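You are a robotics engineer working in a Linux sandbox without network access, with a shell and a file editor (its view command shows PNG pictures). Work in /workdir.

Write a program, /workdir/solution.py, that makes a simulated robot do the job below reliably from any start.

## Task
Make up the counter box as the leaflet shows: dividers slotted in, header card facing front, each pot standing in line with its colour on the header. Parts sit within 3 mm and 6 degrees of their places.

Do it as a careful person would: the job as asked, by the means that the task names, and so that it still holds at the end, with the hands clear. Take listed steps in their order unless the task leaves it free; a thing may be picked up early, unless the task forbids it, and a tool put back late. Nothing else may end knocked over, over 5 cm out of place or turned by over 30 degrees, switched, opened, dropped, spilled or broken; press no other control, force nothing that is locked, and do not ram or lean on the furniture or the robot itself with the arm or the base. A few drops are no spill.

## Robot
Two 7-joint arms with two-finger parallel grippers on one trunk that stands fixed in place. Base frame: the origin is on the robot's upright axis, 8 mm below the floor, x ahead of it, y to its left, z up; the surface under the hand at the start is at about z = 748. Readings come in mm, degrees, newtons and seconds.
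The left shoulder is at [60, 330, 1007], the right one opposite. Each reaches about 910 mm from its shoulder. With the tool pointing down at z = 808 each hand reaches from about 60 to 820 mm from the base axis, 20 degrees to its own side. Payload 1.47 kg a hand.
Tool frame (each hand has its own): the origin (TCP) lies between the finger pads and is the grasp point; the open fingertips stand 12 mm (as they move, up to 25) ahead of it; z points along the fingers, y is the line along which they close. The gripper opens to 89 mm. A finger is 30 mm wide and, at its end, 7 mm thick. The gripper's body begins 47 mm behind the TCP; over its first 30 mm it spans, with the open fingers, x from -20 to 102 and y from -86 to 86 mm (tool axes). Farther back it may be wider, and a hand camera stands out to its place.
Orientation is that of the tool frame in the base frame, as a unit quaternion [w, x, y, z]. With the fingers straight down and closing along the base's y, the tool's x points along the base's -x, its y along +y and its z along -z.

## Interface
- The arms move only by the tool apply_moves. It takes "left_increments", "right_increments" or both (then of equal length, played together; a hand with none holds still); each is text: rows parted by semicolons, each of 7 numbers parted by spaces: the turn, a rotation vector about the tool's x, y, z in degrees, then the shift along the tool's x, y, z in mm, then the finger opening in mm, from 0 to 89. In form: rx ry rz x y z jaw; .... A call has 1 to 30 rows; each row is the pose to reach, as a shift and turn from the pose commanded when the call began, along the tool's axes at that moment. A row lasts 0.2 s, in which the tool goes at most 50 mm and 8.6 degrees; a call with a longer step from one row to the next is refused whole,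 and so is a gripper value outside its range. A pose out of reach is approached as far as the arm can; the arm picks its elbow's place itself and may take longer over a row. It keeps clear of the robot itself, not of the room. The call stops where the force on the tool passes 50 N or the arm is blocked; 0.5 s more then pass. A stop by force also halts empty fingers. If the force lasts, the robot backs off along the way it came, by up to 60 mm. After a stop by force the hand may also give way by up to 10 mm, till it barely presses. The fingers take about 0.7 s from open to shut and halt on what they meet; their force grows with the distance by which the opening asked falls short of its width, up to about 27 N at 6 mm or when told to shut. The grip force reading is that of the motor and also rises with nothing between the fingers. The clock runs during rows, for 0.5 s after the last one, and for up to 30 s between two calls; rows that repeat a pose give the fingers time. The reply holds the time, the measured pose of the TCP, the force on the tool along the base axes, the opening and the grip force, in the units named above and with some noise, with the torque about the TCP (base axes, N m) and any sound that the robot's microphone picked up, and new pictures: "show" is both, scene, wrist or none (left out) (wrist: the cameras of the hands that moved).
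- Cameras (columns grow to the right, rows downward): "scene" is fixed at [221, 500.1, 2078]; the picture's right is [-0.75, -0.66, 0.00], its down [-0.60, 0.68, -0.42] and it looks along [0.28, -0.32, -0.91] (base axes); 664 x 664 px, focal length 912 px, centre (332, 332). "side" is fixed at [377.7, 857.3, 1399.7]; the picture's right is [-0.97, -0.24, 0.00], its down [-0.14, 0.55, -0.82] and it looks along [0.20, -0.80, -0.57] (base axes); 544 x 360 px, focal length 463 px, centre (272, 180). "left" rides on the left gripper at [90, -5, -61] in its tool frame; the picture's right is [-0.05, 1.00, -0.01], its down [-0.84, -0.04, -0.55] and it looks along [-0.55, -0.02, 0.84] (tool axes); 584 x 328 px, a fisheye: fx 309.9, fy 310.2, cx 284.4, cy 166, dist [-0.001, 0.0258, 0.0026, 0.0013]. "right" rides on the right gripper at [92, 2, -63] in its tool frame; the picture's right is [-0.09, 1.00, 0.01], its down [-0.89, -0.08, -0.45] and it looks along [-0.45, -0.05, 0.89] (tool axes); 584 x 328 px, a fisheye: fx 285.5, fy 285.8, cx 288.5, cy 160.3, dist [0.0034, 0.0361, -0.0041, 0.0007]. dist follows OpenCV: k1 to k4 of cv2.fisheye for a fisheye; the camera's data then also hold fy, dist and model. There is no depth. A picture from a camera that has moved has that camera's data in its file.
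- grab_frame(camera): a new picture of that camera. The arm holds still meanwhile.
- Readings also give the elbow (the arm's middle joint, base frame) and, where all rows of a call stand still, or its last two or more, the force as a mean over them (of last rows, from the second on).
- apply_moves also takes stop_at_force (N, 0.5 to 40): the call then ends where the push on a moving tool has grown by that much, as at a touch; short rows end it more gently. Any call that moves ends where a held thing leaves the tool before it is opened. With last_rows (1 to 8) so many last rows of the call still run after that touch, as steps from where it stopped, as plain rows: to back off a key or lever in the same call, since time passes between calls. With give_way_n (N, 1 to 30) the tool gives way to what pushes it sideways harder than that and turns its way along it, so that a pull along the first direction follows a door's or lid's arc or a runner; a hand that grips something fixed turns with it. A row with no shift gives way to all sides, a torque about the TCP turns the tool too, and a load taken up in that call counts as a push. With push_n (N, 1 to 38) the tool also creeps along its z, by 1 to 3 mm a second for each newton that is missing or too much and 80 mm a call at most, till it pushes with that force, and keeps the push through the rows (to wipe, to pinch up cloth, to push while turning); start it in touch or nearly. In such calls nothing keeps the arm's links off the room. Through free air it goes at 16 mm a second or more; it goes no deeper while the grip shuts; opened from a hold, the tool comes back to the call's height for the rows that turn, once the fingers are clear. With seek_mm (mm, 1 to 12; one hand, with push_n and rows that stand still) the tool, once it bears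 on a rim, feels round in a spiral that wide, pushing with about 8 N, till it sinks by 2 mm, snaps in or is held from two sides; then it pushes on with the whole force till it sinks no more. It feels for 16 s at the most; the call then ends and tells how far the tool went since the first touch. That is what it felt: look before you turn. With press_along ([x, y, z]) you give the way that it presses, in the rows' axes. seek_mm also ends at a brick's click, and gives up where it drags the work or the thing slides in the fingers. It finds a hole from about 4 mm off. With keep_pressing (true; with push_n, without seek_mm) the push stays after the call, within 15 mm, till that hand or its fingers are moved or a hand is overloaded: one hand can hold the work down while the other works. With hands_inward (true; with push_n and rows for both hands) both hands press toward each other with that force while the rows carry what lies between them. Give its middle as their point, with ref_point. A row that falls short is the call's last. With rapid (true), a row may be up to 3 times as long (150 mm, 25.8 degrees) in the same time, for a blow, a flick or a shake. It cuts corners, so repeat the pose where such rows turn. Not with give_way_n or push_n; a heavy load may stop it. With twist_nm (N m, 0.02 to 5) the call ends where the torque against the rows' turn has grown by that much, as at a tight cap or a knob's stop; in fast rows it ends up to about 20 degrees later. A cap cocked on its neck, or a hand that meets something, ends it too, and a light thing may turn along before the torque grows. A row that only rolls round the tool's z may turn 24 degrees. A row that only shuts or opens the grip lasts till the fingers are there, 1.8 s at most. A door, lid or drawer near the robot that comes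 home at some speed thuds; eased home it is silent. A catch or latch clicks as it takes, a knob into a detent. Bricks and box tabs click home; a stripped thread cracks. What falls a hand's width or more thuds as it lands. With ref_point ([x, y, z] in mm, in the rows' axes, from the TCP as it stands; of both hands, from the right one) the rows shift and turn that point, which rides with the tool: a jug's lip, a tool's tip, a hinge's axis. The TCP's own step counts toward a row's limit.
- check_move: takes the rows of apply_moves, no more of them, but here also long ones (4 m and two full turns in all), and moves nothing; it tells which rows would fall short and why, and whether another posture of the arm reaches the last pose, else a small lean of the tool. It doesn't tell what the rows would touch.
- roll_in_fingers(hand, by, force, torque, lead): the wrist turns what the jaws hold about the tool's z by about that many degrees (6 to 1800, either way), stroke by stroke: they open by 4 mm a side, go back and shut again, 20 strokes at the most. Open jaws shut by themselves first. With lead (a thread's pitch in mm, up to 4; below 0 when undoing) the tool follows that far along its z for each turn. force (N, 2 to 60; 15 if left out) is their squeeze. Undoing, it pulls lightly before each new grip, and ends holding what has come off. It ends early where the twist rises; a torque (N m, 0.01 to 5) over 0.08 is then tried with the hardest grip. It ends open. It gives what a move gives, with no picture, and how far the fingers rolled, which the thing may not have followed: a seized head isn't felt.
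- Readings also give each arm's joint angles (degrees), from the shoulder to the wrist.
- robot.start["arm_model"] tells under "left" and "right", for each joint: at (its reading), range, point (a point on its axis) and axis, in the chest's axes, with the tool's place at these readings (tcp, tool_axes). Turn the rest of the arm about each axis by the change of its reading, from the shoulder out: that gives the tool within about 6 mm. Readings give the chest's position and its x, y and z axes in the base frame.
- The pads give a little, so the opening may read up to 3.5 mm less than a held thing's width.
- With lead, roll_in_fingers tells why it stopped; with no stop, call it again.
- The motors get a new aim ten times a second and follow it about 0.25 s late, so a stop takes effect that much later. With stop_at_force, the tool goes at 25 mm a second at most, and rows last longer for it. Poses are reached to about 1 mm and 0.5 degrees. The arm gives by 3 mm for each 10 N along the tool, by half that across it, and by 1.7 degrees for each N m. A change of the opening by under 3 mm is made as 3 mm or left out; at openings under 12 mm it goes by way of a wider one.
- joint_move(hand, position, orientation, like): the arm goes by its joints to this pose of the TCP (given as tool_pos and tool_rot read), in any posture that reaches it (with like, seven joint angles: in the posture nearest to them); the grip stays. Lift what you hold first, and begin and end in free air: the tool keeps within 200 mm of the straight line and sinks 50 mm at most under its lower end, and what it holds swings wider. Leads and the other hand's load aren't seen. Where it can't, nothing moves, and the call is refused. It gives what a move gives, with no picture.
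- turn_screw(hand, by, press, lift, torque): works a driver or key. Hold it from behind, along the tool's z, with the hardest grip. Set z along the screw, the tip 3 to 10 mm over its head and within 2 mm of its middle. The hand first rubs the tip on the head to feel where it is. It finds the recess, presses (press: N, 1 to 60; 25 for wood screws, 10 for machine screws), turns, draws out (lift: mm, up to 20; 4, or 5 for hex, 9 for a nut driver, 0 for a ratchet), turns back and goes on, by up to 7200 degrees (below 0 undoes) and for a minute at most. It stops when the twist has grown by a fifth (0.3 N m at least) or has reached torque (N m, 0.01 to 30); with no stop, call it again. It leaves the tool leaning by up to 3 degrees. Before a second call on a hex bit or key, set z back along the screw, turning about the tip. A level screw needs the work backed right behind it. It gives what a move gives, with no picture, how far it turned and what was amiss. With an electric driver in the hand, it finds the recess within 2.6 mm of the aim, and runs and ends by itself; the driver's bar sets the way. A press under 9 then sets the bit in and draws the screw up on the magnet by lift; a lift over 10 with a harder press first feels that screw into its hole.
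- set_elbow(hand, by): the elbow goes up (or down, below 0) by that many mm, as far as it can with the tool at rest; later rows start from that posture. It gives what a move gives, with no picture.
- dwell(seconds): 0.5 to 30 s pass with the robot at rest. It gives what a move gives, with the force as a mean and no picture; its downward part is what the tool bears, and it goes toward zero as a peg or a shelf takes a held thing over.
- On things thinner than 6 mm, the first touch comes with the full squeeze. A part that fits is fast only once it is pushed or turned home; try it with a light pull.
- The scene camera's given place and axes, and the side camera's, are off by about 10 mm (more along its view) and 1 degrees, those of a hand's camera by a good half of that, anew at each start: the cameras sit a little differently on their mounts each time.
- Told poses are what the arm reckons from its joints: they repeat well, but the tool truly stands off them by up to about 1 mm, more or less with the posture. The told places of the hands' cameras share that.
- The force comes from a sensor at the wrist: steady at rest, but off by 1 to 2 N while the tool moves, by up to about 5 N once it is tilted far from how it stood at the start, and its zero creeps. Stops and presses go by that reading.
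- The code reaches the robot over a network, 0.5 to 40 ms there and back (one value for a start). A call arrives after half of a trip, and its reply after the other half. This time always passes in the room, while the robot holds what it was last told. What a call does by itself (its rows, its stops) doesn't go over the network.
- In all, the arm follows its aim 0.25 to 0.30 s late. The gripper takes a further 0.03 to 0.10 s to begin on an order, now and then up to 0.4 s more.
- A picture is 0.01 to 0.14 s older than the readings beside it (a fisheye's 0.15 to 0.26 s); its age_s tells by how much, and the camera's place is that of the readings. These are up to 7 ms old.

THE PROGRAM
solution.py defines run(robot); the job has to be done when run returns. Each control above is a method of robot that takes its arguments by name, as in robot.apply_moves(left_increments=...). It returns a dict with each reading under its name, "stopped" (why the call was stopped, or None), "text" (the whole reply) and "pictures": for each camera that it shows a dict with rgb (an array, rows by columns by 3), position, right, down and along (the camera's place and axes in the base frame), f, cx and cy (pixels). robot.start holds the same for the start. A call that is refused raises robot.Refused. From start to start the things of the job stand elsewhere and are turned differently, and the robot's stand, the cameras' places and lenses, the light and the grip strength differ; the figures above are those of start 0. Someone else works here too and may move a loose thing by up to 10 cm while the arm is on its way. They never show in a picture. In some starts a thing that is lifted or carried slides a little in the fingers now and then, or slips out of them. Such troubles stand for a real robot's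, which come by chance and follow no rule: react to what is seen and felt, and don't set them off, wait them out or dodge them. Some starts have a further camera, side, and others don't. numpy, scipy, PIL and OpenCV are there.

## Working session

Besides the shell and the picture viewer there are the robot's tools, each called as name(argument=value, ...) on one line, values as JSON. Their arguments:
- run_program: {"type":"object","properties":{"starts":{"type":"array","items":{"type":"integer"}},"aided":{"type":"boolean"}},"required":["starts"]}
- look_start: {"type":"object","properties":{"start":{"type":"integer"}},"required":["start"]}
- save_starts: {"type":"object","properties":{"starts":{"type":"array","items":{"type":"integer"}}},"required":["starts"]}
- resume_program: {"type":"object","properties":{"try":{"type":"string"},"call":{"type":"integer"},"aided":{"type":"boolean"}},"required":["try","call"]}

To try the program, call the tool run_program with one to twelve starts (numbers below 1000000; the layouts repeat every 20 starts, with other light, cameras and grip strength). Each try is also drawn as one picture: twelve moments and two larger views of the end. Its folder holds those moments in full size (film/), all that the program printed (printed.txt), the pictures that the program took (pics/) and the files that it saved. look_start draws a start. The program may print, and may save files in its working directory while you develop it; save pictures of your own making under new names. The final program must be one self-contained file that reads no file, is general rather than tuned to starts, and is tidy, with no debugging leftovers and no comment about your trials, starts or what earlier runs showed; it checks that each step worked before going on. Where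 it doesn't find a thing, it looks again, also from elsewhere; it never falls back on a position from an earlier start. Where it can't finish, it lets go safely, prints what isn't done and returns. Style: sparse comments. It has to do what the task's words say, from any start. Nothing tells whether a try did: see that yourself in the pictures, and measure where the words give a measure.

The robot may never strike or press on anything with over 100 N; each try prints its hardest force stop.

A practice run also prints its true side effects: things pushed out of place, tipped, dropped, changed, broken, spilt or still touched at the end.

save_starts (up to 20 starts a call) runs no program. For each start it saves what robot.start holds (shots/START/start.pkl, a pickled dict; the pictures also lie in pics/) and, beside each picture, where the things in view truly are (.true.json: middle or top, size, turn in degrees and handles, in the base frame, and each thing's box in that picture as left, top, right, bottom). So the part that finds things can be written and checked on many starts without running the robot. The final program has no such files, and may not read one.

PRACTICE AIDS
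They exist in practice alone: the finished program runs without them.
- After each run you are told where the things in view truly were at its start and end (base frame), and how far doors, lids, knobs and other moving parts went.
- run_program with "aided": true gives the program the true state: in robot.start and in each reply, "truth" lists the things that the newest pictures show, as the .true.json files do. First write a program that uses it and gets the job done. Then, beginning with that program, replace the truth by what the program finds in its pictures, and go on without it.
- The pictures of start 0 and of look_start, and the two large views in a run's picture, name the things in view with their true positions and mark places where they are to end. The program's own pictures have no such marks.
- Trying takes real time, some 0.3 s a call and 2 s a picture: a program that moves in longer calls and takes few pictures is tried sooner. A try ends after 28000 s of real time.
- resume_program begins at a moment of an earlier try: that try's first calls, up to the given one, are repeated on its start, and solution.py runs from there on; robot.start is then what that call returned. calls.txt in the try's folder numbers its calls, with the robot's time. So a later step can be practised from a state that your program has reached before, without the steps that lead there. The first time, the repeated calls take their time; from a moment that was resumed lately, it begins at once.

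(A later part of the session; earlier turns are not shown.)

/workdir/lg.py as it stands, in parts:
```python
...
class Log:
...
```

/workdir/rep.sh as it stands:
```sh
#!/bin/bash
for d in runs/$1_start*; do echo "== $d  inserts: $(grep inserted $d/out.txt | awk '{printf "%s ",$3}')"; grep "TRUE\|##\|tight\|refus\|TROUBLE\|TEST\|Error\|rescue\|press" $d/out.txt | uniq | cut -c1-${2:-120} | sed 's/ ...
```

```bash
cd /workdir && cat src/p9_pots.py src/pz_main.py x1.py score.py lg.py ed.py
```

```text
# ---------------------------------------------------------------- pots

CELLS = {(column, row): np.array([row * ROW, (2 - column) * PITCH, -DEPTH]) for column in range(5) for row in (1, -1)}
NEAT = 1.6


class Pots:
    """Finds the pots and stands each in a cell of its colour."""

    def __init__(self, bench):
        self.bench, self.order = bench, None

    @property
    def all(self):
        return [thing for thing in self.bench.things if thing.blocks is POT]

    def missing(self):
        return [colour for colour in HUES if sum(pot.kind == colour for pot in self.all) < 2]

    def find(self, views):
        bench, box = self.bench, self.bench.box.pose
        bench.things = [thing for thing in bench.things if thing.blocks is not POT]
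        for colour in HUES:
            bench.things += find_pots(views, colour, box, bench.area, bench.obstacles()[1:])
        for cell in CELLS.values():
            if (len(self.missing()) == 1 and self.is_free(cell)
                    and upturned_pot(views, box(cell), bench.obstacles()[1:])):
                colour = self.missing()[0]
                bench.things.append(Thing(f"{colour} pot", box.nudged(cell + POT_HEIGHT * EZ, 180 * EX), POT, colour))

    def is_free(self, cell, *but):
        axis = self.bench.box.pose([cell + 25 * EZ, cell + 55 * EZ])
        return clearance(axis, [pot for pot in self.all if pot not in but]) > POT_RADIUS

    def stands(self, pot):
        return pot.pose.R[2, 2] > 0.98 and abs(pot.pose.p[2] - ground(self.bench.box.pose, pot.pose.p)[2]) < 6

    def cell_of(self, pot):
        """The cell that the pot is in or over, if any."""
        at = self.bench.box.pose.inv()(pot.pose(POT_HEIGHT / 2 * EZ))
        if np.all(np.abs(at[:2]) < LINER_OUT + 5):
            return min(CELLS, key=lambda key: np.linalg.norm(CELLS[key] - at))
        return None

    def is_home(self, pot):
        key = self.cell_of(pot)
        return key is not None and self.stands(pot) and self.order[key[0]] == pot.kind

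    def plan(self, pots):
        """Arm, pot, cell and grip for the one that is easiest to deal with; None if there is no way."""
        bench, options = self.bench, []
        for arm, pot in itertools.product(bench.arms, pots):
            keys = [self.cell_of(pot)] if self.is_home(pot) else [(self.order.index(pot.kind), row) for row in (1, -1)]
            key = next((key for key in keys if self.is_free(CELLS[key], pot)), None)
            if key:
                jaw = POT_LOOSE if self.cell_of(pot) else POT_JAW
                cost, tool = plan_pot(bench, arm, pot, bench.box.pose(CELLS[key]), jaw)
                options.append((cost + 1.5 * bool(arm.aside), (arm, pot, CELLS[key], tool, jaw)))
        return cheapest(options, lambda _: 0)[1]

    def take(self, arm, pot, tool, jaw):
        bench = self.bench
        _, pose = best_turn(bench, arm, pot, ground(arm.box, pot.pose.p), tool, jaw)
        if pose is None:
            raise Trouble(f"the hand cannot get at the {pot.name}")
        bench.park(bench.other(arm))
        bench.reach_out(arm, (pose @ tool).nudged(-35 * EZ), jaw)
        seen = fit_pot(bench.look(arm), pose, pot.kind, (12, 12, 0, 0, 0))
        print('      hover',seen and seen.p-pose.p)  #DEV
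        if seen is None:
            raise Trouble(f"the {pot.name} is not where it was")
        pot.pose = Pose(seen.p, pose.R)
        bench.grasp(arm, pot, tool, 37)

    def put(self, arm, cell):
        """Stands the held pot in the cell; gives how far from its middle it is seen to be."""
        bench, pot = self.bench, arm.load
        _, place = best_turn(bench, arm, pot, bench.box.pose(cell), arm.hold.inv(), POT_LOOSE)
        if place is None:
            raise Trouble(f"the hand cannot get at the cell for the {pot.name}")
        if self.cell_of(pot):
            arm.move(arm.aim.shifted((DEPTH + 5) * EZ), step=10)
        bench.travel(arm, Pose(arm.box(cell + (POT_HEIGHT + 10) * EZ), place.R) @ arm.hold.inv())
        view = bench.look(arm)
        pot.pose = arm.pose @ arm.hold
        seen = fit_pot(view, pot.pose, pot.kind, (10, 1, 9, 0, 14))
        if seen: d=pot.pose.inv()@seen; print('      in hand',d.p,rotvec(d.R))  #DEV
        else: print('      in hand: not seen')  #DEV
        if seen:
            arm.hold = arm.pose.inv() @ seen
        bench.set_down(arm, Pose(bench.box_in(view)(cell), place.R), DEPTH + 4, POT_LOOSE)
        return self.offset([bench.look(arm)], pot)

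    def offset(self, views, pot, boxes=None):
        """How far the pot stands from the middle of its cell."""
        cell, offsets = CELLS[self.cell_of(pot)], []
        for view, box in zip(views, boxes or map(self.bench.box_in, views)):
            seen = fit_pot(view, box @ Pose(cell), pot.kind, (7, 7, 0, 0, 0), self.bench.obstacles(pot)[1:])
            if seen:
                offsets.append(box.inv()(seen.p) - cell)
        print('      placed',pot.name,*offsets)  #DEV
        if not offsets:
            raise Trouble(f"the {pot.name} is not seen standing in its cell")
        pot.pose = Pose(self.bench.box.pose(cell + np.median(offsets, axis=0)))
        return np.linalg.norm(np.median(offsets, axis=0))

    def bring(self, pots):
        """Puts one of these standing pots in its cell; False if none can be taken there."""
        for attempt in range(3):
            plan = self.plan(pots)
            if plan is None:
                return attempt > 0
            arm, pot, cell, tool, jaw = plan
            print('  pot',arm.name,pot.name,cell[:2])  #DEV
            self.take(arm, pot, tool, jaw)
            if self.put(arm, cell) < NEAT:
                break
            pots = [pot]
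        return True

    def look_closely(self, pot):
        bench, middle = self.bench, pot.pose(POT_HEIGHT / 2 * EZ)
        views = bench.views_round(bench.arms[int(middle[1] < 0)], middle, 210)
        lid = pot.pose(48 * EZ)
        seeds = [pot.pose] * 8 + [Pose(lid - R @ (48 * EZ), R) for R in ALL_WAYS]
        pot.pose, likeness = match_pot(views, pot.kind, Pose(ground(bench.box.pose, lid)), seeds, bench.obstacles(pot)[1:])
        if likeness < 0.5:
            raise Trouble(f"the {pot.name} is not where it was")
        return views

    def rescue(self, pot):
        """Takes a pot from however it lies to a free spot on the table; False if there is no way."""
        bench, views = self.bench, self.look_closely(pot)
        plan = plan_rescue(bench, pot)
        if plan is None:
            return False
        arm, tool, jaw = plan
        bench.park(bench.other(arm))
        bench.relocate(arm, (pot.pose @ tool).nudged(-45 * EZ), jaw)
        views += [bench.look(arm)] * 2
        pose, likeness = match_pot(views, pot.kind, None, [pot.pose] * 4, bench.obstacles(pot)[1:])
        if likeness < 0.5 or np.linalg.norm((pose @ tool).p - (pot.pose @ tool).p) > 10:
            raise Trouble(f"the {pot.name} is not where it was")
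        pot.pose = pose
        bench.grasp(arm, pot, tool, 36)
        arm.feel(arm.within_reach(arm.aim.shifted(40 * EZ)), 12, 5)
        self.rest(arm)
        return True

    def rest(self, arm):
        _, place = plan_rest(self.bench, arm, arm.load, arm.hold.inv())
        if place is None:
            raise Trouble(f"there is no room to set the {arm.load.name} down")
        self.bench.travel(arm, place.shifted(FREE_AIR * EZ) @ arm.hold.inv())
        self.bench.set_down(arm, place, 15, POT_WIDE)

    def make_room(self, pot):
        """Moves the nearest neighbour that can be moved."""
        def distance(other):
            return np.linalg.norm(other.pose(30 * EZ) - pot.pose(30 * EZ))

        near = sorted((other for other in self.all if other is not pot and distance(other) < 100), key=distance)
        return any(self.rescue(other) for other in near)

    def advance(self):
        """One step on: fallen pots leave the box first, those on the table wait until there is room."""
        left = sorted((pot for pot in self.all if not self.is_home(pot)), key=lambda pot: -pot.pose(29 * EZ)[2])
        astray = [pot for pot in left if self.cell_of(pot) and not self.stands(pot)]
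        if not astray and self.bring([pot for pot in left if self.stands(pot)]):
            return
        if not any(map(self.rescue, astray or left)) and not any(map(self.make_room, astray or left)):
            raise Trouble(f"no hand can get at the {(astray or left)[0].name}")

    def fill(self):
        bench = self.bench
        for _ in range(25):
            if not all(map(self.is_home, self.all)):
                self.advance()
        if self.missing() or not all(map(self.is_home, self.all)):
            raise Trouble("not all pots are in the box")
        views = bench.views_round(bench.arms[int(bench.box.pose.p[1] < 0)], bench.box.pose.p, 250)
        boxes = [bench.box_in(view) for view in views]
        for pot in [pot for pot in self.all if self.offset(views, pot, boxes) > NEAT + 0.5]:
            if not self.bring([pot]):
                raise Trouble(f"the {pot.name} cannot be set straight")


# ---------------------------------------------------------------- the job

class Job:
    def __init__(self, robot):
        self.bench = Bench(robot)
        self.header, self.short, self.long = self.cards = [Cards(self.bench, kind) for kind in (HEADER, SHORT, LONG)]
        self.pots = Pots(self.bench)

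    def survey(self):
        """Finds everything that is loose, with more pictures from elsewhere if some of it does not show."""
        bench, views = self.bench, []
        for arm in sorted(bench.arms, key=lambda arm: bool(arm.aside)):
            views += bench.views_round(arm, bench.box.pose.p, 270) if arm.box else bench.calibrate(arm)
            views += bench.overview(arm)
        for shift in (90, -90, None):
            found = [not cards.waiting or cards.find(views) for cards in self.cards]
            self.pots.find(views)
            if shift is None or all(found) and not self.pots.missing():
                break
            views += [view for arm in bench.arms for view in bench.overview(arm, shift)]
        if not all(cards.rack.pose for cards in self.cards):
            raise Trouble("not all cards were found")
        self.pots.order = self.pots.order or read_header(views, self.header.rack.pose, self.header.others())

    def free_hands(self):
        for arm in self.bench.arms:
            if arm.load and arm.load.blocks is POT:
                self.pots.rest(arm)

    def persist(self, step, tries):
        """After a mishap, takes stock and has another go."""
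        for attempt in range(tries):
            try:
                if attempt:
                    self.free_hands()
                    if step != self.survey and not any(arm.load for arm in self.bench.arms):
                        self.survey()
                return step()
            except Trouble as trouble:
                print('TROUBLE',trouble)  #DEV
                if attempt == tries - 1:
                    raise

    def steps(self):
        yield "finding the box", self.bench.find_box, 1
        yield "finding the parts", self.survey, 2
        yield "the long divider", partial(self.long.fit, flat_pose(0, 0, -DEPTH, 90)), 6
        for y in LONG.notches[::-1]:
            yield "a short divider", partial(self.short.fit, flat_pose(0, y, -DEPTH, 0)), 6
        yield "the pots", self.pots.fill, 10
        yield "the header card", partial(self.header.fit, flat_pose(CHANNEL, 0, -DEPTH, 90)), 6
        yield "the last check of the pots", self.pots.fill, 3

    def run(self):
        for name, step, tries in self.steps():
            self.persist(step, tries)
        for arm in self.bench.arms:
            self.bench.park(arm)


def run(robot):
    Job(robot).run()
from devrun import *
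import os
_glide=Arm.glide
CH=dict(p=lambda thing:0); rng=np.random.default_rng(0)
def glide(self,path,jaw=None,rest=0):
    """test rig: lets go of the load somewhere on the way"""
    if not self.load or len(path)<6 or rng.random()>=CH['p'](self.load): return _glide(self,path,jaw,rest)
    thing,self.load=self.load,None; n=int(rng.integers(3,len(path)+1))
    rows=self.rows(path[1:n:2]+[path[n-1]]); self.play(rows[:-1]+[(rows[-1][0],self.width+14)]*2); self.set_jaw(0)
    print('TEST drop',thing.name); raise Dropped(thing,self.pose@self.hold)
Arm.glide=glide
def seed(robot):
    global rng
    rng=np.random.default_rng(zlib.crc32(robot.start['pictures']['scene']['rgb'].tobytes()))
def main(robot):
    seed(robot); job=Job(robot); b=job.bench
    x=[t['centre'][0] for t in robot.start['truth'] if 'long' in t['name']][0]
    if x in(748,806,754,737):
        n=[0]
        def p(t):
            n[0]+=t.blocks is POT; return t.blocks is POT and n[0] in(3,7,11,15)
        CH['p']=p; return job.run()
    b.find_box(); job.survey()
    seats=[(job.long,flat_pose(0,0,-DEPTH,90))]+[(job.short,flat_pose(0,y,-DEPTH,0)) for y in LONG.notches[::-1]]
    k=int(rng.choice([0,0,1,2,3]))
    for c,s in seats[:k]: c.fit(s)
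    CH['p']=lambda t:1
    for c,s in seats[k:k+1+(k==0)]+[(job.header,flat_pose(CHANNEL,0,-DEPTH,90))]:
        try: c.fit(s)
        except Dropped as e:
            at=e.thing.pose.p*[1,1,0]+(b.table()+25)*EZ; a=b.arms[int(at[1]<0)]; print('DROPPED',e.thing.name,len(LOG),at)
            b.views_round(a,at,300); b.views_round(b.other(a),at,300); b.things.remove(e.thing)
import numpy as np,re,sys
def judge(T):
    """errors of the true end state against the layout that the dividers give"""
    S=sorted([np.array(t['centre']) for t in T if 'short' in t['name']],key=lambda c:-c[1]); L=[t for t in T if 'long' in t['name']]
    if len(S)!=4 or not L: return 'incomplete'
    S=np.array(S); o=S.mean(0); ey=(S[0]-S[3])*3+(S[1]-S[2]); ey[2]=0; ey/=np.linalg.norm(ey); ex=np.array([ey[1],-ey[0],0]); R=np.array([ex,ey,[0,0,1]])
    z=np.median([*S[:,2],L[0]['centre'][2]]); o[2]=z
    out={}
    def add(k,t,place,extra=0):
        d=R@(np.array(t['centre'])-o)-place; out.setdefault(k,[]).append((float(np.linalg.norm(d)),t.get('tilt',0)))
    for t in T:
        n=t['name']; l=R@(np.array(t['centre'])-o)
        if 'long' in n: add('long',t,[0,0,0])
        elif 'short' in n: add('short',t,[0,min((-79.5,-26.5,26.5,79.5),key=lambda y:abs(y-l[1])),0])
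        elif 'head' in n: add('head',t,[60,0,43.5])
        elif 'pot' in n: add('pot',t,[26.5*np.sign(l[0]),(2-['red','gold','green','blue','purple'].index(n.split()[0]))*53,10])
    ok=len(out.get('pot',[]))==10 and 'head' in out and all(d<3 and a<6 for v in out.values() for d,a in v)
    return ('GOOD ' if ok else 'BAD ')+' '.join(f"{k} {max(d for d,a in v):.1f}"+(f"/{max(a for d,a in v)}deg" if max(a for d,a in v) else '') for k,v in out.items())+f" pots {len(out.get('pot',[]))}"
if __name__=='__main__':
    for line in sys.stdin:
        T=[dict(name=m[0].strip(),centre=[float(v) for v in m[1].split(',')]) for m in re.findall(r'([a-z ]+) middle \[([^\]]*)\]',line)]
        if T: print(judge(T))
from st import *
import time,types
class FR:
    def __init__(s,d): s.start=d
def load_log(run):
    L=pickle.load(open(f'/workdir/runs/{run}/log.pkl','rb')); meta=L[-1]; rb=FR(meta['start'])
    arms={h:Arm(rb,h) for h in('left','right')}
    V=[]
    for p in L[:-1]:
        if p['cam'] in arms:
            a=arms[p['cam']]; pp,R,g=p['arms'][a.name]; q=Rotation.from_matrix(R).as_quat()
            a.reply={f'{a.name}_tool_pos':pp,f'{a.name}_tool_rot':[q[3],*q[:3]],f'{a.name}_finger_gap':g}
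            v=View(p,a)
        else: v=View(p)
        v.tag=p['tag']; v.cam=p['cam']; v.log=p; V.append(v)
    return V,arms,meta
def draw(v,pts,scale=2,col=(255,0,255),im=None,uv=False):
    if im is None: im=cv2.resize(v.rgb[...,::-1].astype(np.uint8),None,fx=scale,fy=scale,interpolation=cv2.INTER_CUBIC)
    for u in (pts if uv else v.project(pts)):
        if np.abs(u).max()<2000: cv2.circle(im,tuple(np.rint(((u+.5)*scale-.5)*16).astype(int)),14,col,-1,cv2.LINE_AA,4)
    return im
def sheet(ims,n=2,name='tmp/a.png'):
    h=max(i.shape[0] for i in ims); w=max(i.shape[1] for i in ims)
    ims=[np.pad(i,((0,h-i.shape[0]),(0,w-i.shape[1]),(0,0))) for i in ims]; ims+=[ims[0]*0]*(-len(ims)%n)
    cv2.imwrite('/workdir/'+name,np.vstack([np.hstack(ims[i:i+n]) for i in range(0,len(ims),n)]))

KINDS={k.name:k for k in(LONG,SHORT,HEADER)}
class Log:
    def __init__(s,run):
        s.L=pickle.load(open(glob.glob(f'/workdir/runs/{run}*/log.pkl')[0],'rb')); s.start=s.L[-1]['start']
    def __len__(s): return len(s.L)-1
    def bench(s,i):
        p=dict(s.L[i]); p['rgb']=cv2.imdecode(p['rgb'],1); b=Bench(FR(s.start))
        for a in b.arms:
            pp,R,g=p['arms'][a.name]; q=Rotation.from_matrix(R).as_quat()
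            a.reply={f'{a.name}_tool_pos':pp,f'{a.name}_tool_rot':[q[3],*q[:3]],f'{a.name}_finger_gap':g}
            if a.name in p['hold']: a.hold=Pose(*p['hold'][a.name])
            later=[q for q in s.L[i:-1] if q['cam']==a.name and q['box']] or [q for q in s.L[:-1] if q['cam']==a.name and q['box']]
            if later: a.mount=later[0]['mount']; a.box=b.box.pose=Pose(*later[0]['box'])
            if a.name==p['cam']: arm=a
        for n,pp,R in p['things']:
            if n in KINDS: b.things.append(Thing(n,Pose(pp,R),[KINDS[n].block],KINDS[n]))
            elif 'pot' in n: b.things.append(Thing(n,Pose(pp,R),POT,n.split()[0]))
        v=View(p,arm); v.tag=p['tag']; v.truth=p['truth']
        return b,v
    def view(s,i): return s.bench(i)[1]
    def img(s,i,scale=1.5):
        v=s.view(i); im=draw(v,np.zeros((0,3)),scale); cv2.putText(im,f'{i} {v.tag} {v.arm.name}',(3,14),0,.5,(0,255,255)); return im
if __name__=='__main__':
    L=Log(sys.argv[1]); ids=[int(i) for i in sys.argv[2:]]; sheet([L.img(i,1.4 if len(ids)<7 else 1) for i in ids],2 if len(ids)<7 else 3)
def sub(f,a,b):
    p='/workdir/src/'+f+'.py'; s=open(p).read(); assert s.count(a)==1,(f,s.count(a),a); open(p,'w').write(s.replace(a,b))
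def between(f,a,b,new):
    p='/workdir/src/'+f+'.py'; s=open(p).read(); i=s.index(a); j=s.index(b,i+1) if b else len(s); open(p,'w').write(s[:i]+new+s[j:])
```

```bash
cd /workdir && ./rep.sh 015 110 | awk '/^==/{n=0} {n++; if(n<32) print}' | head -190; df -h /workdir | tail -1; nproc; free -g | head -2
```

```text
== runs/015_start1  inserts: 1.4 -0.4 34.1 43.4 43.4 46.8 54.8 50.3 63.1 73.6 
TRUE hold short divider [ 0.7 -0.2 -6.3] tilt 6
TRUE hold short divider [  2.4  -0.4 -12.8] tilt 10
TRUE hold short divider [  3.2  -0.3 -16.1] tilt 16
TRUE new short divider [627.  31. 832.] yaw 178.0 tilt 22 [794.0, 870.0] in box [ 2. 27. 45.]
TRUE new short divider [628.  31. 826.] yaw 178.0 tilt 26 [784.0, 867.0] in box [ 3. 27. 39.]
TRUE new short divider [629.  33. 831.] yaw 178.0 tilt 28 [788.0, 873.0] in box [ 4. 29. 44.]
TRUE new long divider [626.   4. 775.] yaw 88.0 tilt 4 [747.0, 803.0] in box [  2.   0. -12.]
TRUE new short divider [629.  83. 769.] yaw 178.0 tilt 1 [749.0, 788.0] in box [  2.  79. -18.]
TRUE new short divider [636.  28. 822.] yaw 179.0 tilt 29 [779.0, 865.0] in box [11. 25. 35.]
## call 186 229.1 row 5 (right hand): the force on the tool passed its limit at 53 N
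## call 187 230.3 row 4 (right hand): the force on the tool changed by as much as wa
## call 188 231.3  {'stops so far': '1, the hardest at 53 N'}
TROUBLE the short divider would not go into its slot
TROUBLE no hand can get at the short divider
== runs/015_start12  inserts: -0.1 
TEST drop short divider
TRUE new short divider [ 708. -152.  749.] yaw -156.0 tilt 89 [746.0, 753.0] in box [ 110. -142.  -46.]
TEST drop header card
TRUE new header card [715. 122. 800.] yaw -79.0 tilt 31 [746.0, 854.0] in box [126. 131.   5.]
== runs/015_start15  inserts: -0.8 
TRUE hold long divider [-5.3  0.  -0.9] tilt 0
TEST drop short divider
TRUE new short divider [ 739. -211.  783.] yaw 177.0 tilt 0 [764.0, 802.0] in box [ 127. -181.  -10.]
TEST drop header card
TRUE new header card [762. 107. 790.] yaw -95.0 tilt 44 [744.0, 836.0] in box [130. 138.  -3.]
== runs/015_start16  inserts: 0.1 0.2 -0.2 1.4 37.9 -0.5 
TRUE hold long divider [-4.5 -0.  -1.2] tilt 0
TRUE new red [ 652. -349.  770.] yaw -47.0 tilt 0 [741.0, 799.0] in box [  58. -240.  -21.]
TRUE hold short divider [-2.5 -0.3 -0.7] tilt 0
TEST drop gold pot
TROUBLE the gold pot slipped out of the fingers
TRUE new gold [ 561. -341.  770.] yaw 11.0 tilt 180 [741.0, 799.0] in box [ -33. -242.  -21.]
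TRUE hold green [ 0.2 -0.  -2.7] tilt 0
TRUE hold gold [-0.6 -0.4 -2.6] tilt 0
TEST drop purple pot
TROUBLE the purple pot slipped out of the fingers
TRUE new purple [ 511. -342.  770.] yaw 35.0 tilt 180 [741.0, 799.0] in box [ -82. -248.  -21.]
TRUE hold red [-1.8 -0.3 -2.4] tilt 0
TRUE hold green [-2.8 -0.7 -2.4] tilt 0
TROUBLE not all pots are in the box
== runs/015_start17  inserts: 
TEST drop long divider
TRUE new long divider [719. -14. 755.] yaw 87.0 tilt 37 [739.0, 772.0] in box [ 78. -10. -33.]
TEST drop short divider
TRUE new short divider [ 757. -187.  741.] yaw 162.0 tilt 90 [739.0, 742.0] in box [ 126. -181.  -47.]
TEST drop header card
== runs/015_start18  inserts: 
TEST drop long divider
TRUE new long divider [745. -90. 784.] yaw 83.0 tilt 0 [765.0, 803.0] in box [121. -51. -10.]
TEST drop short divider
TRUE new long divider [714. -84. 756.] yaw 85.0 tilt 123 [745.0, 768.0] in box [ 90. -48. -38.]
TRUE new short divider [ 735. -202.  764.] yaw -159.0 tilt 82 [744.0, 783.0] in box [ 121. -164.  -30.]
TEST drop header card
TRUE new header card [783.  59. 803.] yaw -83.0 tilt 22 [745.0, 861.0] in box [146. 101.   9.]
== runs/015_start2  inserts: 0.4 0.7 0.7 -0.5 1.6 
TRUE hold long divider [ 1.6 -0.2  2.8] tilt 7
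TRUE new green [548. 163. 776.] yaw 28.0 tilt 0 [747.0, 805.0] in box [-98. 152. -20.]
TROUBLE the green pot is not where it was
TEST drop gold pot
TROUBLE the gold pot slipped out of the fingers
TRUE new gold [625.  58. 799.] yaw 28.0 tilt 53 [760.0, 838.0] in box [-20.  48.   3.]
rescue plan gold pot [626.  56. 797.] axis [-0.06 -0.7   0.71] right 3.5 slant 0 jaw 58 tips [ 0.  0. 42.] 
pic 73 rescue r call 319 t 432.1 [-9, 38, 37, 102, 37, 31, -6]
TRUE new gold [512.  16. 776.] yaw 41.0 tilt 0 [747.0, 805.0] in box [-133.    4.  -20.]
TEST drop purple pot
TROUBLE the purple pot slipped out of the fingers
TRUE new purple [ 480. -157.  766.] yaw -142.0 tilt 89 [744.0, 788.0] in box [-163. -169.  -30.]
TEST drop green pot
TROUBLE the green pot slipped out of the fingers
TRUE new green [619. 129. 812.] yaw -100.0 tilt 85 [788.0, 837.0] in box [-27. 119.  16.]
rescue plan green pot [620. 129. 812.] axis [-0.97  0.21  0.13] right 2.1 slant -30 jaw 58 tips [ 4. -0. 22
pic 118 rescue r call 535 t 719.6 [79, 50, -35, 85, -38, 40, 93]
TRUE new green [516.  12. 776.] yaw 1.0 tilt 0 [747.0, 805.0] in box [-128.    0.  -20.]
TROUBLE the green pot is not seen standing in its cell
## call 614 829.9 row 5 (left hand): the held thing left the tool
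TROUBLE the red pot slipped out of the fingers
TRUE new red [ 621. -269.  766.] yaw -17.0 tilt 89 [738.0, 793.0] in box [ -20. -279.  -30.]
rescue plan red pot [ 621. -268.  766.] axis [-0.28 -0.95  0.1 ] right 3.3 slant 60 jaw 58 tips [ 7.  2. 26
pic 150 rescue r call 672 t 914.7 [-22, 24, 21, 117, 26, 34, 81]
TEST drop red pot
TROUBLE the red pot slipped out of the fingers
TRUE new red [ 622. -226.  776.] yaw 49.0 tilt 0 [747.0, 805.0] in box [ -20. -236.  -20.]
rescue plan purple pot [ 480. -158.  766.] axis [-0.47  0.88  0.05] right 2.6 slant 60 jaw 58 tips [ 8.  0.
pic 169 rescue r call 756 t 1036.3 [28, 12, 7, 129, -40, 47, -51]
TRUE new purple [464.  12. 776.] yaw -97.0 tilt 0 [747.0, 805.0] in box [-180.   -0.  -20.]
== runs/015_start4  inserts: 31.5 36.8 38.0 11.2 27.0 36.4 44.8 43.8 
TRUE hold long divider [-3.9 -0.7 -6.6] tilt 7
TRUE hold long divider [  2.8  -0.5 -11.9] tilt 7
TRUE hold long divider [  0.   -0.1 -13.3] tilt 7
TRUE hold long divider [  0.2   0.2 -10.6] tilt 0
TRUE hold long divider [-6.  -0.7 -4.7] tilt 9
TRUE hold long divider [ -5.4  -0.  -14.3] tilt 10
TRUE hold long divider [ 2.1 -0.7 -8.4] tilt 4
TROUBLE the long divider would not go into its slot
ValueError: min() iterable argument is empty
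END ValueError('min() iterable argument is empty') BAD long 323.5/7deg short 26.0 head 450.8/2deg pot 584.2 po
== runs/015_start9  inserts: 0.4 0.6 0.7 -0.2 0.5 
TRUE hold long divider [10.9  0.3  0.6] tilt 0
TRUE hold short divider [ 1.5 -0.3 -3.3] tilt 0
TEST drop gold pot
TROUBLE the gold pot slipped out of the fingers
TRUE new gold [461. -68. 776.] yaw -125.0 tilt 180 [747.0, 805.0] in box [-162.  -25.  -21.]
TRUE hold green [-2.2 -0.2 -1.8] tilt 0
TEST drop blue pot
TROUBLE the blue pot slipped out of the fingers
TRUE new blue [646. 189. 766.] yaw 40.0 tilt 89 [744.0, 788.0] in box [ 37. 221. -31.]
TRUE new purple [684. 215. 776.] yaw -150.0 tilt 0 [747.0, 805.0] in box [ 77. 245. -21.]
TROUBLE the green pot is not where it was
swing refused it found no way there; nothing moved
TROUBLE the green pot is not where it was
swing refused it found no way there; nothing moved
TROUBLE the green pot is not where it was
/dev/vda        252G  2.7G   79G   4% /
2
               total        used        free      shared  buff/cache   available
Mem:               3           0           3           0           0           3
```

```bash
cd /workdir && grep -v "lock \|match \|pic .*listcomp\|pic .*overview\|pic .*calibrate" runs/015_start1/out.txt | cut -c1-170 | head -70
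```

```text
calibrated left 5 [625.14   4.1  788.81] -1.81 [-0.19  2.79  4.72  0.36  0.05 -0.  ]
calibrated right 5 [623.95   3.82 787.28] -1.89 [-1.66  0.13 -7.71  0.37  0.28 -0.05]
      rack header card 0.9 0.57
      rack short divider 0.92 0.51
      rack long divider 0.97 0.46
   plan long divider left 4.7 off 0.0 lean -30.0 tip 0 0 [16, 17, 17, 17]
   pic 16 sight l call 67 t 90.7 [78, 33, -48, 131, 15, -29, 19]
      rack long divider 0.99 0.45
   plan long divider left 4.9 off 0.0 lean -30.0 tip 0 0 [15, 15, 15, 15]
   pic 17 take l call 71 t 97.7 [7, 64, 20, 47, 12, 60, -78]
      hover 0.45 [-1.25  1.01  0.  ] 0.2
   drawn l t 103.1 F [-0.1, 0.1, -0.7] gap 2.9 slack 17 [7, 65, 20, 48, 11, 58, -79] 
   pic 18 slot_in l call 79 t 109.6 [-1, 35, 29, 92, 16, 46, -80]
   pic 19 measure r call 80 t 107.7 [7, -8, 20, 142, 43, 16, 126]
      measure 0.5 [-0.13  0.   -1.38] [-0.   -0.06  0.  ]
   inserted 5.4 1.4 l t 120.1 F [-0.5, 0.5, 0.3] gap 2.9 slack 123 [-1, 44, 28, 94, 15, 36, -85] stopped in row 5 (left hand): the force on the tool changed by as much
   pic 20 measure r call 91 t 107.7 [7, -8, 20, 142, 43, 16, 126]
      measure 0.45 [ 0. -0.  2.] [ 0.    0.05 -0.  ]
   plan short divider right 1.1 off -23.0 lean 15.0 tip 0 0 [122, 124, 124, 123]
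   pic 21 sight r call 97 t 133.3 [29, 16, -17, 145, 8, -43, 2]
      rack short divider 0.97 0.49
   plan short divider right 1.1 off -23.0 lean 15.0 tip 0 0 [122, 124, 124, 123]
   pic 22 take r call 101 t 138.5 [13, 35, -1, 94, 0, 35, 2]
      hover 0.46 [ 0.   -0.12  0.  ] 0.2
   drawn r t 144.1 F [0.0, 0.1, -0.5] gap 2.9 slack 124 [13, 37, 0, 95, 0, 32, 2] 
   pic 23 slot_in r call 109 t 151.1 [43, 37, -4, 82, -9, 49, 47]
   pic 24 measure l call 110 t 148.3 [9, -1, -13, 122, 40, 59, 78]
      measure 0.44 [-0.7  -0.    0.59] [ 0.   -0.18 -0.  ]
   inserted 0.0 -0.4 r t 160.8 F [-2.3, -1.2, 5.6] gap 2.9 slack 94 [43, 44, -5, 85, -10, 39, 49] 
   pic 25 measure l call 121 t 148.3 [9, -1, -13, 122, 40, 59, 78]
      measure 0.48 [ 0.02 -0.   -0.88] [0.   2.14 0.  ]
   plan short divider right 1.1 off -23.0 lean 15.0 tip 0 0 [123, 125, 125, 124]
   plan short divider right 1.1 off -23.0 lean 15.0 tip 0 0 [123, 125, 125, 124]
   pic 26 take r call 123 t 167.0 [8, 34, 0, 95, -1, 34, 0]
      hover 0.44 [-0.38 -0.    0.  ] 0.1
   drawn r t 172.3 F [0.2, 0.1, -0.4] gap 2.9 slack 125 [8, 36, 1, 95, -1, 32, 0] 
   pic 27 slot_in r call 129 t 175.1 [38, 30, -2, 93, -11, 45, 46]
   pic 28 measure l call 130 t 148.3 [9, -1, -13, 122, 40, 59, 78]
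      measure 0.49 [-0.98  0.    6.44] [-0.    6.18 -0.  ]
   inserted 28.9 34.1 r t 183.0 F [-0.4, -0.2, 0.3] gap 2.9 slack 150 [43, 33, -7, 102, -19, 28, 55] stopped in row 3 (right hand): the force on the tool changed by as mu
   pic 29 slot_in r call 140 t 185.9 [42, 28, -6, 100, -17, 36, 52]
   TRUE hold short divider [ 0.7 -0.2 -6.3] tilt 6
   pic 30 measure l call 141 t 148.3 [9, -1, -13, 122, 40, 59, 78]
   TRUE hold short divider [ 0.7 -0.2 -6.3] tilt 6
      measure 0.45 [-1.42  0.    6.65] [0.   3.24 0.  ]
   inserted 9.7 43.4 r t 192.2 F [0.1, 0.3, 0.0] gap 2.9 slack 159 [45, 33, -10, 104, -23, 25, 59] stopped in row 5 (right hand): the force on the tool changed by as muc
   pic 31 slot_in r call 150 t 194.8 [45, 28, -8, 103, -21, 31, 56]
   TRUE hold short divider [  2.4  -0.4 -12.8] tilt 10
   pic 32 measure l call 151 t 148.3 [9, -1, -13, 122, 40, 59, 78]
   TRUE hold short divider [  2.4  -0.4 -12.8] tilt 10
      measure 0.45 [-0.59  0.    6.84] [-0.    2.67  0.  ]
   inserted 9.7 43.4 r t 201.0 F [0.1, -1.1, 0.6] gap 2.9 slack 165 [48, 34, -13, 105, -26, 22, 64] stopped in row 5 (right hand): the force on the tool changed by as muc
   pic 33 slot_in r call 160 t 203.7 [46, 28, -10, 104, -24, 29, 59]
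   TRUE hold short divider [  3.2  -0.3 -16.1] tilt 16
   pic 34 measure l call 161 t 148.3 [9, -1, -13, 122, 40, 59, 78]
   TRUE hold short divider [  3.2  -0.3 -16.1] tilt 16
      measure 0.46 [ 2.16 -0.    7.95] [-0.    4.53 -0.  ]
   inserted 13.3 46.8 r t 207.2 F [0.3, -0.2, 0.6] gap 2.9 slack 177 [54, 35, -20, 108, -34, 16, 73] stopped in row 6 (right hand): the force on the tool changed by as mu
   pic 35 slot_in r call 166 t 209.9 [53, 29, -18, 108, -31, 22, 68]
   TRUE new short divider [627.  31. 832.] yaw 178.0 tilt 22 [794.0, 870.0] in box [ 2. 27. 45.]
   pic 36 measure l call 167 t 148.3 [9, -1, -13, 122, 40, 59, 78]
      measure 0.47 [-3.78 -0.    7.24] [0.   3.75 0.  ]
   inserted 20.8 54.8 r t 212.7 F [-1.3, -0.1, 0.5] gap 2.9 slack 183 [60, 37, -26, 109, -39, 13, 80] stopped in row 3 (right hand): the force on the tool changed by as m
   pic 37 slot_in r call 172 t 215.2 [58, 31, -23, 109, -37, 18, 75]
   TRUE new short divider [628.  31. 826.] yaw 178.0 tilt 26 [784.0, 867.0] in box [ 3. 27. 39.]
   pic 38 measure l call 173 t 148.3 [9, -1, -13, 122, 40, 59, 78]
      measure 0.46 [-3.18  0.    6.82] [0.   1.41 0.  ]
   inserted 16.6 50.3 r t 218.9 F [-0.1, 0.3, -0.6] gap 2.9 slack 183 [62, 39, -29, 108, -40, 10, 83] stopped in row 7 (right hand): the force on the tool changed by as m
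   pic 39 slot_in r call 178 t 221.6 [59, 33, -25, 108, -37, 16, 77]
   TRUE new short divider [629.  33. 831.] yaw 178.0 tilt 28 [788.0, 873.0] in box [ 4. 29. 44.]
```

```bash
cd /workdir && grep -v "lock \|match \|pic .*listcomp\|pic .*overview\|pic .*calibrate" runs/015_start4/out.txt | cut -c1-170 | head -60
```

```text
calibrated left 5 [ 614.12 -100.94  779.11] -1.45 [ 6.27  1.13 -2.93 -1.26  0.61 -1.87]
calibrated right 5 [ 615.35 -100.55  784.93] -3.44 [ 3.95 -5.04 -2.09  0.17  0.36 -0.08]
      rack header card 0.68 0.5
      rack short divider 0.85 0.45
      rack long divider 0.9 0.45
      rack header card 0.62 0.45
      rack short divider 0.86 0.41
      rack long divider 0.89 0.45
   plan long divider right 1.8 off 20.0 lean 15.0 tip 0 0 [45, 47, 47, 46]
   pic 22 sight r call 87 t 153.7 [74, 30, -57, 144, 1, -41, 28]
      rack long divider 0.99 0.54
   plan long divider right 1.8 off 20.0 lean 15.0 tip 0 0 [44, 47, 47, 46]
   pic 23 take r call 91 t 159.9 [4, 51, 12, 65, 4, 56, -64]
      hover 0.43 [-2.13  0.5   0.  ] -0.2
   drawn r t 165.5 F [-0.2, 0.1, 0.0] gap 2.9 slack 47 [4, 53, 12, 67, 4, 53, -65] 
   pic 24 slot_in r call 99 t 171.8 [3, 28, 19, 98, 6, 48, -70]
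   pic 25 measure l call 100 t 169.9 [54, -1, -15, 136, 55, 6, 117]
      measure 0.41 [ 3.83 -0.   10.93] [ 0.    1.47 -0.  ]
   inserted 26.7 31.5 r t 180.0 F [-0.7, 0.7, 1.0] gap 2.9 slack 146 [2, 34, 19, 101, 7, 39, -73] stopped in row 3 (right hand): the force on the tool changed by as muc
   pic 26 slot_in r call 110 t 183.1 [1, 28, 20, 99, 7, 46, -72]
   TRUE hold long divider [-3.9 -0.7 -6.6] tilt 7
   pic 27 measure l call 111 t 169.9 [54, -1, -15, 136, 55, 6, 117]
   TRUE hold long divider [-3.9 -0.7 -6.6] tilt 7
      measure 0.41 [-7.46 -0.    3.69] [ 0.    7.85 -0.  ]
   inserted 3.7 36.8 r t 189.8 F [-0.5, -1.3, 0.9] gap 3.2 slack 158 [-4, 34, 24, 104, 15, 36, -82] stopped in row 7 (right hand): the force on the tool changed by as muc
   pic 28 slot_in r call 120 t 192.7 [-4, 29, 25, 102, 15, 43, -79]
   TRUE hold long divider [  2.8  -0.5 -11.9] tilt 7
   pic 29 measure l call 121 t 169.9 [54, -1, -15, 136, 55, 6, 117]
   TRUE hold long divider [  2.8  -0.5 -11.9] tilt 7
      measure 0.44 [ 3.67  0.   -0.73] [-0.   -4.92 -0.  ]
   inserted 4.6 38.0 r t 199.4 F [-0.1, -2.4, 1.7] gap 2.9 slack 148 [0, 34, 21, 102, 9, 39, -76] stopped in row 7 (right hand): the force on the tool changed by as muc
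   pic 30 slot_in r call 130 t 202.3 [-1, 28, 22, 101, 10, 44, -74]
   TRUE hold long divider [  0.   -0.1 -13.3] tilt 7
   pic 31 measure l call 131 t 169.9 [54, -1, -15, 136, 55, 6, 117]
   TRUE hold long divider [  0.   -0.1 -13.3] tilt 7
      measure 0.45 [ 0.81 -0.   -2.05] [-0.   -5.21 -0.  ]
   inserted 6.2 11.2 r t 211.1 F [0.0, 0.4, 0.5] gap 2.9 slack 142 [4, 37, 18, 100, 3, 38, -70] stopped in row 6 (right hand): the force on the tool changed by as muc
   pic 32 slot_in r call 141 t 214.5 [2, 29, 19, 97, 4, 48, -69]
   TRUE hold long divider [  0.2   0.2 -10.6] tilt 0
   pic 33 measure l call 142 t 169.9 [54, -1, -15, 136, 55, 6, 117]
   TRUE hold long divider [  0.2   0.2 -10.6] tilt 0
      measure 0.5 [ 4.9   0.   -0.46] [ 0.    1.46 -0.  ]
   inserted 21.9 27.0 r t 222.6 F [-0.7, -0.4, 1.5] gap 2.9 slack 145 [1, 35, 19, 101, 4, 39, -71] stopped in row 4 (right hand): the force on the tool changed by as muc
   pic 34 slot_in r call 152 t 225.9 [0, 28, 21, 100, 6, 46, -71]
   TRUE hold long divider [-6.  -0.7 -4.7] tilt 9
   pic 35 measure l call 153 t 169.9 [54, -1, -15, 136, 55, 6, 117]
   TRUE hold long divider [-6.  -0.7 -4.7] tilt 9
      measure 0.27 [-0.64 -0.   12.39] [-0.    7.07  0.  ]
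   inserted 31.4 36.4 r t 233.8 F [-0.4, -0.1, 0.9] gap 2.9 slack 159 [-4, 35, 25, 104, 12, 35, -81] stopped in row 3 (right hand): the force on the tool changed by as mu
   pic 36 slot_in r call 163 t 236.7 [-5, 29, 25, 102, 12, 42, -78]
   TRUE hold long divider [ -5.4  -0.  -14.3] tilt 10
   pic 37 measure l call 164 t 169.9 [54, -1, -15, 136, 55, 6, 117]
   TRUE hold long divider [ -5.4  -0.  -14.3] tilt 10
      measure 0.31 [-8.73 -0.   -5.52] [-0.    6.26  0.  ]
   inserted 11.2 44.8 r t 242.7 F [-1.5, -3.4, 0.6] gap 2.9 slack 161 [-9, 35, 30, 105, 18, 35, -87] stopped in row 4 (right hand): the force on the tool changed by as mu
   pic 38 slot_in r call 173 t 245.3 [-10, 30, 31, 104, 19, 40, -85]
   TRUE hold long divider [ 2.1 -0.7 -8.4] tilt 4
   pic 39 measure l call 174 t 169.9 [54, -1, -15, 136, 55, 6, 117]
   TRUE hold long divider [ 2.1 -0.7 -8.4] tilt 4
      measure 0.39 [-1.13 -0.    3.94] [-0.    5.93  0.  ]
```

```bash
cd /workdir && grep "lock" runs/015_start1/out.txt | cut -c1-170 | head -12; python lg.py 015_start1/ 20 25 27 28 23 30; python - <<'E'
from lg import *
L=Log('015_start1/')
for i in (19,20,23,24,25,27,28,29,30):
    print(i,[(t['name'][:5],t['centre'],t['yaw'],t['tilt'],t['foot_top_z']) for t in L.L[i]['truth'] if 'divider' in t['name'] and t['centre'][0]<680])
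E
```

```text
      lock left (92, array([ 0.03, -0.73, -0.63]), array([0.01, 0.31, 0.01]))
      lock right (120, array([0.54, 0.47, 0.61]), array([-0.08,  0.11, -0.15]))
      lock right (118, array([0.86, 0.41, 0.55]), array([-0.07,  0.11, -0.09]))
      lock right (125, array([ 0.24, -0.06,  0.25]), array([-0.06, -0.05,  0.05]))
      lock left (81, array([-1.26,  2.08, -0.15]), array([ 0.31,  0.56, -0.2 ]))
      lock left (87, array([-1.48,  2.12,  0.03]), array([ 0.17,  0.54, -0.13]))
      lock right (124, array([ 0.1 , -0.1 ,  0.11]), array([-0.03, -0.05,  0.06]))
      lock left (90, array([-1.38,  2.06, -0.1 ]), array([ 0.26,  0.49, -0.11]))
      lock right (128, array([-0.34, -0.35, -0.01]), array([-0.02,  0.05, -0.03]))
      lock left (90, array([-1.68,  1.99, -0.12]), array([ 0.25,  0.46, -0.2 ]))
      lock right (143, array([-0.43,  0.02, -0.02]), array([-0.06,  0.12,  0.02]))
      lock left (85, array([-1.71,  1.57, -0.29]), array([ 0.2 ,  0.38, -0.13]))Traceback (most recent call last):
  File "/workdir/lg.py", line 50, in <module>
    L=Log(sys.argv[1]); ids=[int(i) for i in sys.argv[2:]]; sheet([L.img(i,1.4 if len(ids)<7 else 1) for i in ids],2 if len(ids)<7 else 3)
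  File "/workdir/lg.py", line 30, in __init__
    s.L=pickle.load(open(glob.glob(f'/workdir/runs/{run}*/log.pkl')[0],'rb')); s.start=s.L[-1]['start']
                         ~~~~~~~~~~~~~~~~~~~~~~~~~~~~~~~~~~~~~~~~~~^^^
IndexError: list index out of range
Traceback (most recent call last):
  File "<stdin>", line 2, in <module>
  File "/workdir/lg.py", line 30, in __init__
    s.L=pickle.load(open(glob.glob(f'/workdir/runs/{run}*/log.pkl')[0],'rb')); s.start=s.L[-1]['start']
                         ~~~~~~~~~~~~~~~~~~~~~~~~~~~~~~~~~~~~~~~~~~^^^
IndexError: list index out of range
```

View /workdir/tmp/a.png

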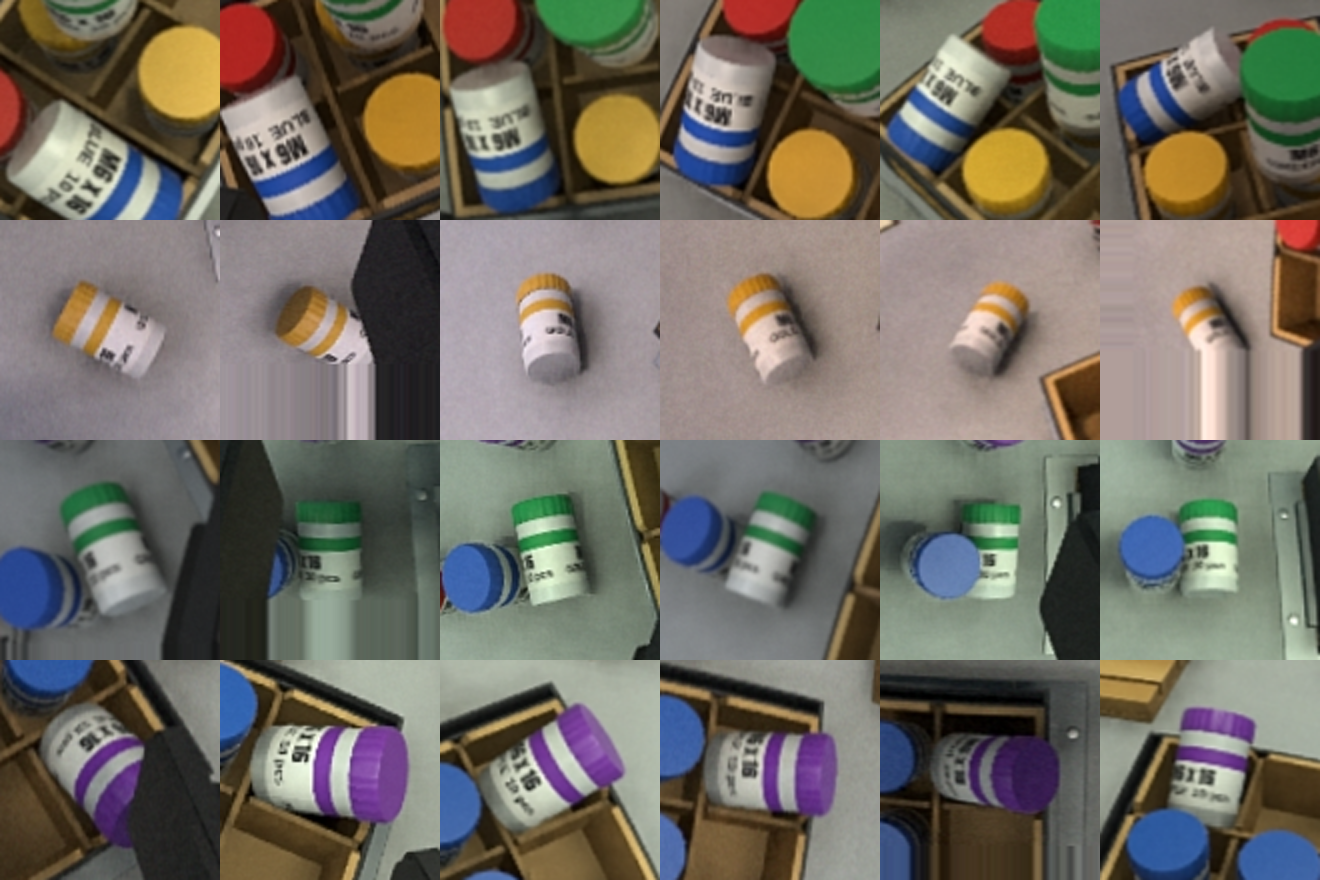

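```bash
cd /workdir && sed -i "s#glob.glob(f'/workdir/runs/{run}\*/log.pkl')\[0\]#(glob.glob(f'/workdir/runs/{run}/log.pkl') or glob.glob(f'/workdir/runs/{run}*/log.pkl'))[0]#" lg.py && ls -la runs/015*/log.pkl; python lg.py 015_start1 20 25 27 28 23 30; python - <<'E'
from lg import *
L=Log('015_start1')
for i in (19,20,23,24,25,27,28,29,30):
    print(i,[(t['name'][:5],t['centre'],t['yaw'],t['tilt'],t['foot_top_z']) for t in L.L[i]['truth'] if 'divider' in t['name'] and t['centre'][0]<680])
E
```

```text
-rw-r--r-- 1 agent agent 15296420 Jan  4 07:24 runs/015_start1/log.pkl
-rw-r--r-- 1 agent agent 17519546 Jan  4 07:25 runs/015_start12/log.pkl
-rw-r--r-- 1 agent agent 13317065 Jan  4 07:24 runs/015_start15/log.pkl
-rw-r--r-- 1 agent agent 84178994 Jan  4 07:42 runs/015_start16/log.pkl
-rw-r--r-- 1 agent agent 16040044 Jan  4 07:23 runs/015_start17/log.pkl
-rw-r--r-- 1 agent agent 15538970 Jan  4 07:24 runs/015_start18/log.pkl
-rw-r--r-- 1 agent agent 55230994 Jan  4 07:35 runs/015_start2/log.pkl
-rw-r--r-- 1 agent agent 14520149 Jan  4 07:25 runs/015_start4/log.pkl
-rw-r--r-- 1 agent agent 84285492 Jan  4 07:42 runs/015_start9/log.pkl
19 [('long ', [625.0, 4.0, 856.0], 88.0, 0, [836.0, 876.0])]
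20 [('long ', [626.0, 3.0, 765.0], 88.0, 0, [746.0, 784.0])]
23 [('long ', [626.0, 3.0, 765.0], 88.0, 0, [746.0, 784.0]), ('short', [626.0, 83.0, 857.0], 178.0, 0, [838.0, 876.0])]
24 [('long ', [626.0, 3.0, 765.0], 88.0, 0, [746.0, 784.0]), ('short', [626.0, 83.0, 857.0], 178.0, 0, [838.0, 876.0])]
25 [('long ', [625.0, 3.0, 765.0], 88.0, 0, [746.0, 784.0]), ('short', [627.0, 83.0, 765.0], 178.0, 0, [746.0, 784.0])]
27 [('long ', [625.0, 3.0, 765.0], 88.0, 0, [746.0, 784.0]), ('short', [627.0, 83.0, 765.0], 178.0, 0, [746.0, 784.0]), ('short', [625.0, 30.0, 857.0], 178.0, 0, [837.0, 876.0])]
28 [('long ', [625.0, 3.0, 765.0], 88.0, 0, [746.0, 784.0]), ('short', [627.0, 83.0, 765.0], 178.0, 0, [746.0, 784.0]), ('short', [625.0, 30.0, 857.0], 178.0, 0, [837.0, 876.0])]
29 [('long ', [625.0, 3.0, 765.0], 88.0, 0, [746.0, 784.0]), ('short', [627.0, 83.0, 765.0], 178.0, 0, [746.0, 784.0]), ('short', [623.0, 30.0, 850.0], 178.0, 6, [825.0, 875.0])]
30 [('long ', [625.0, 3.0, 765.0], 88.0, 0, [746.0, 784.0]), ('short', [627.0, 83.0, 765.0], 178.0, 0, [746.0, 784.0]), ('short', [623.0, 30.0, 850.0], 178.0, 6, [825.0, 875.0])]
```

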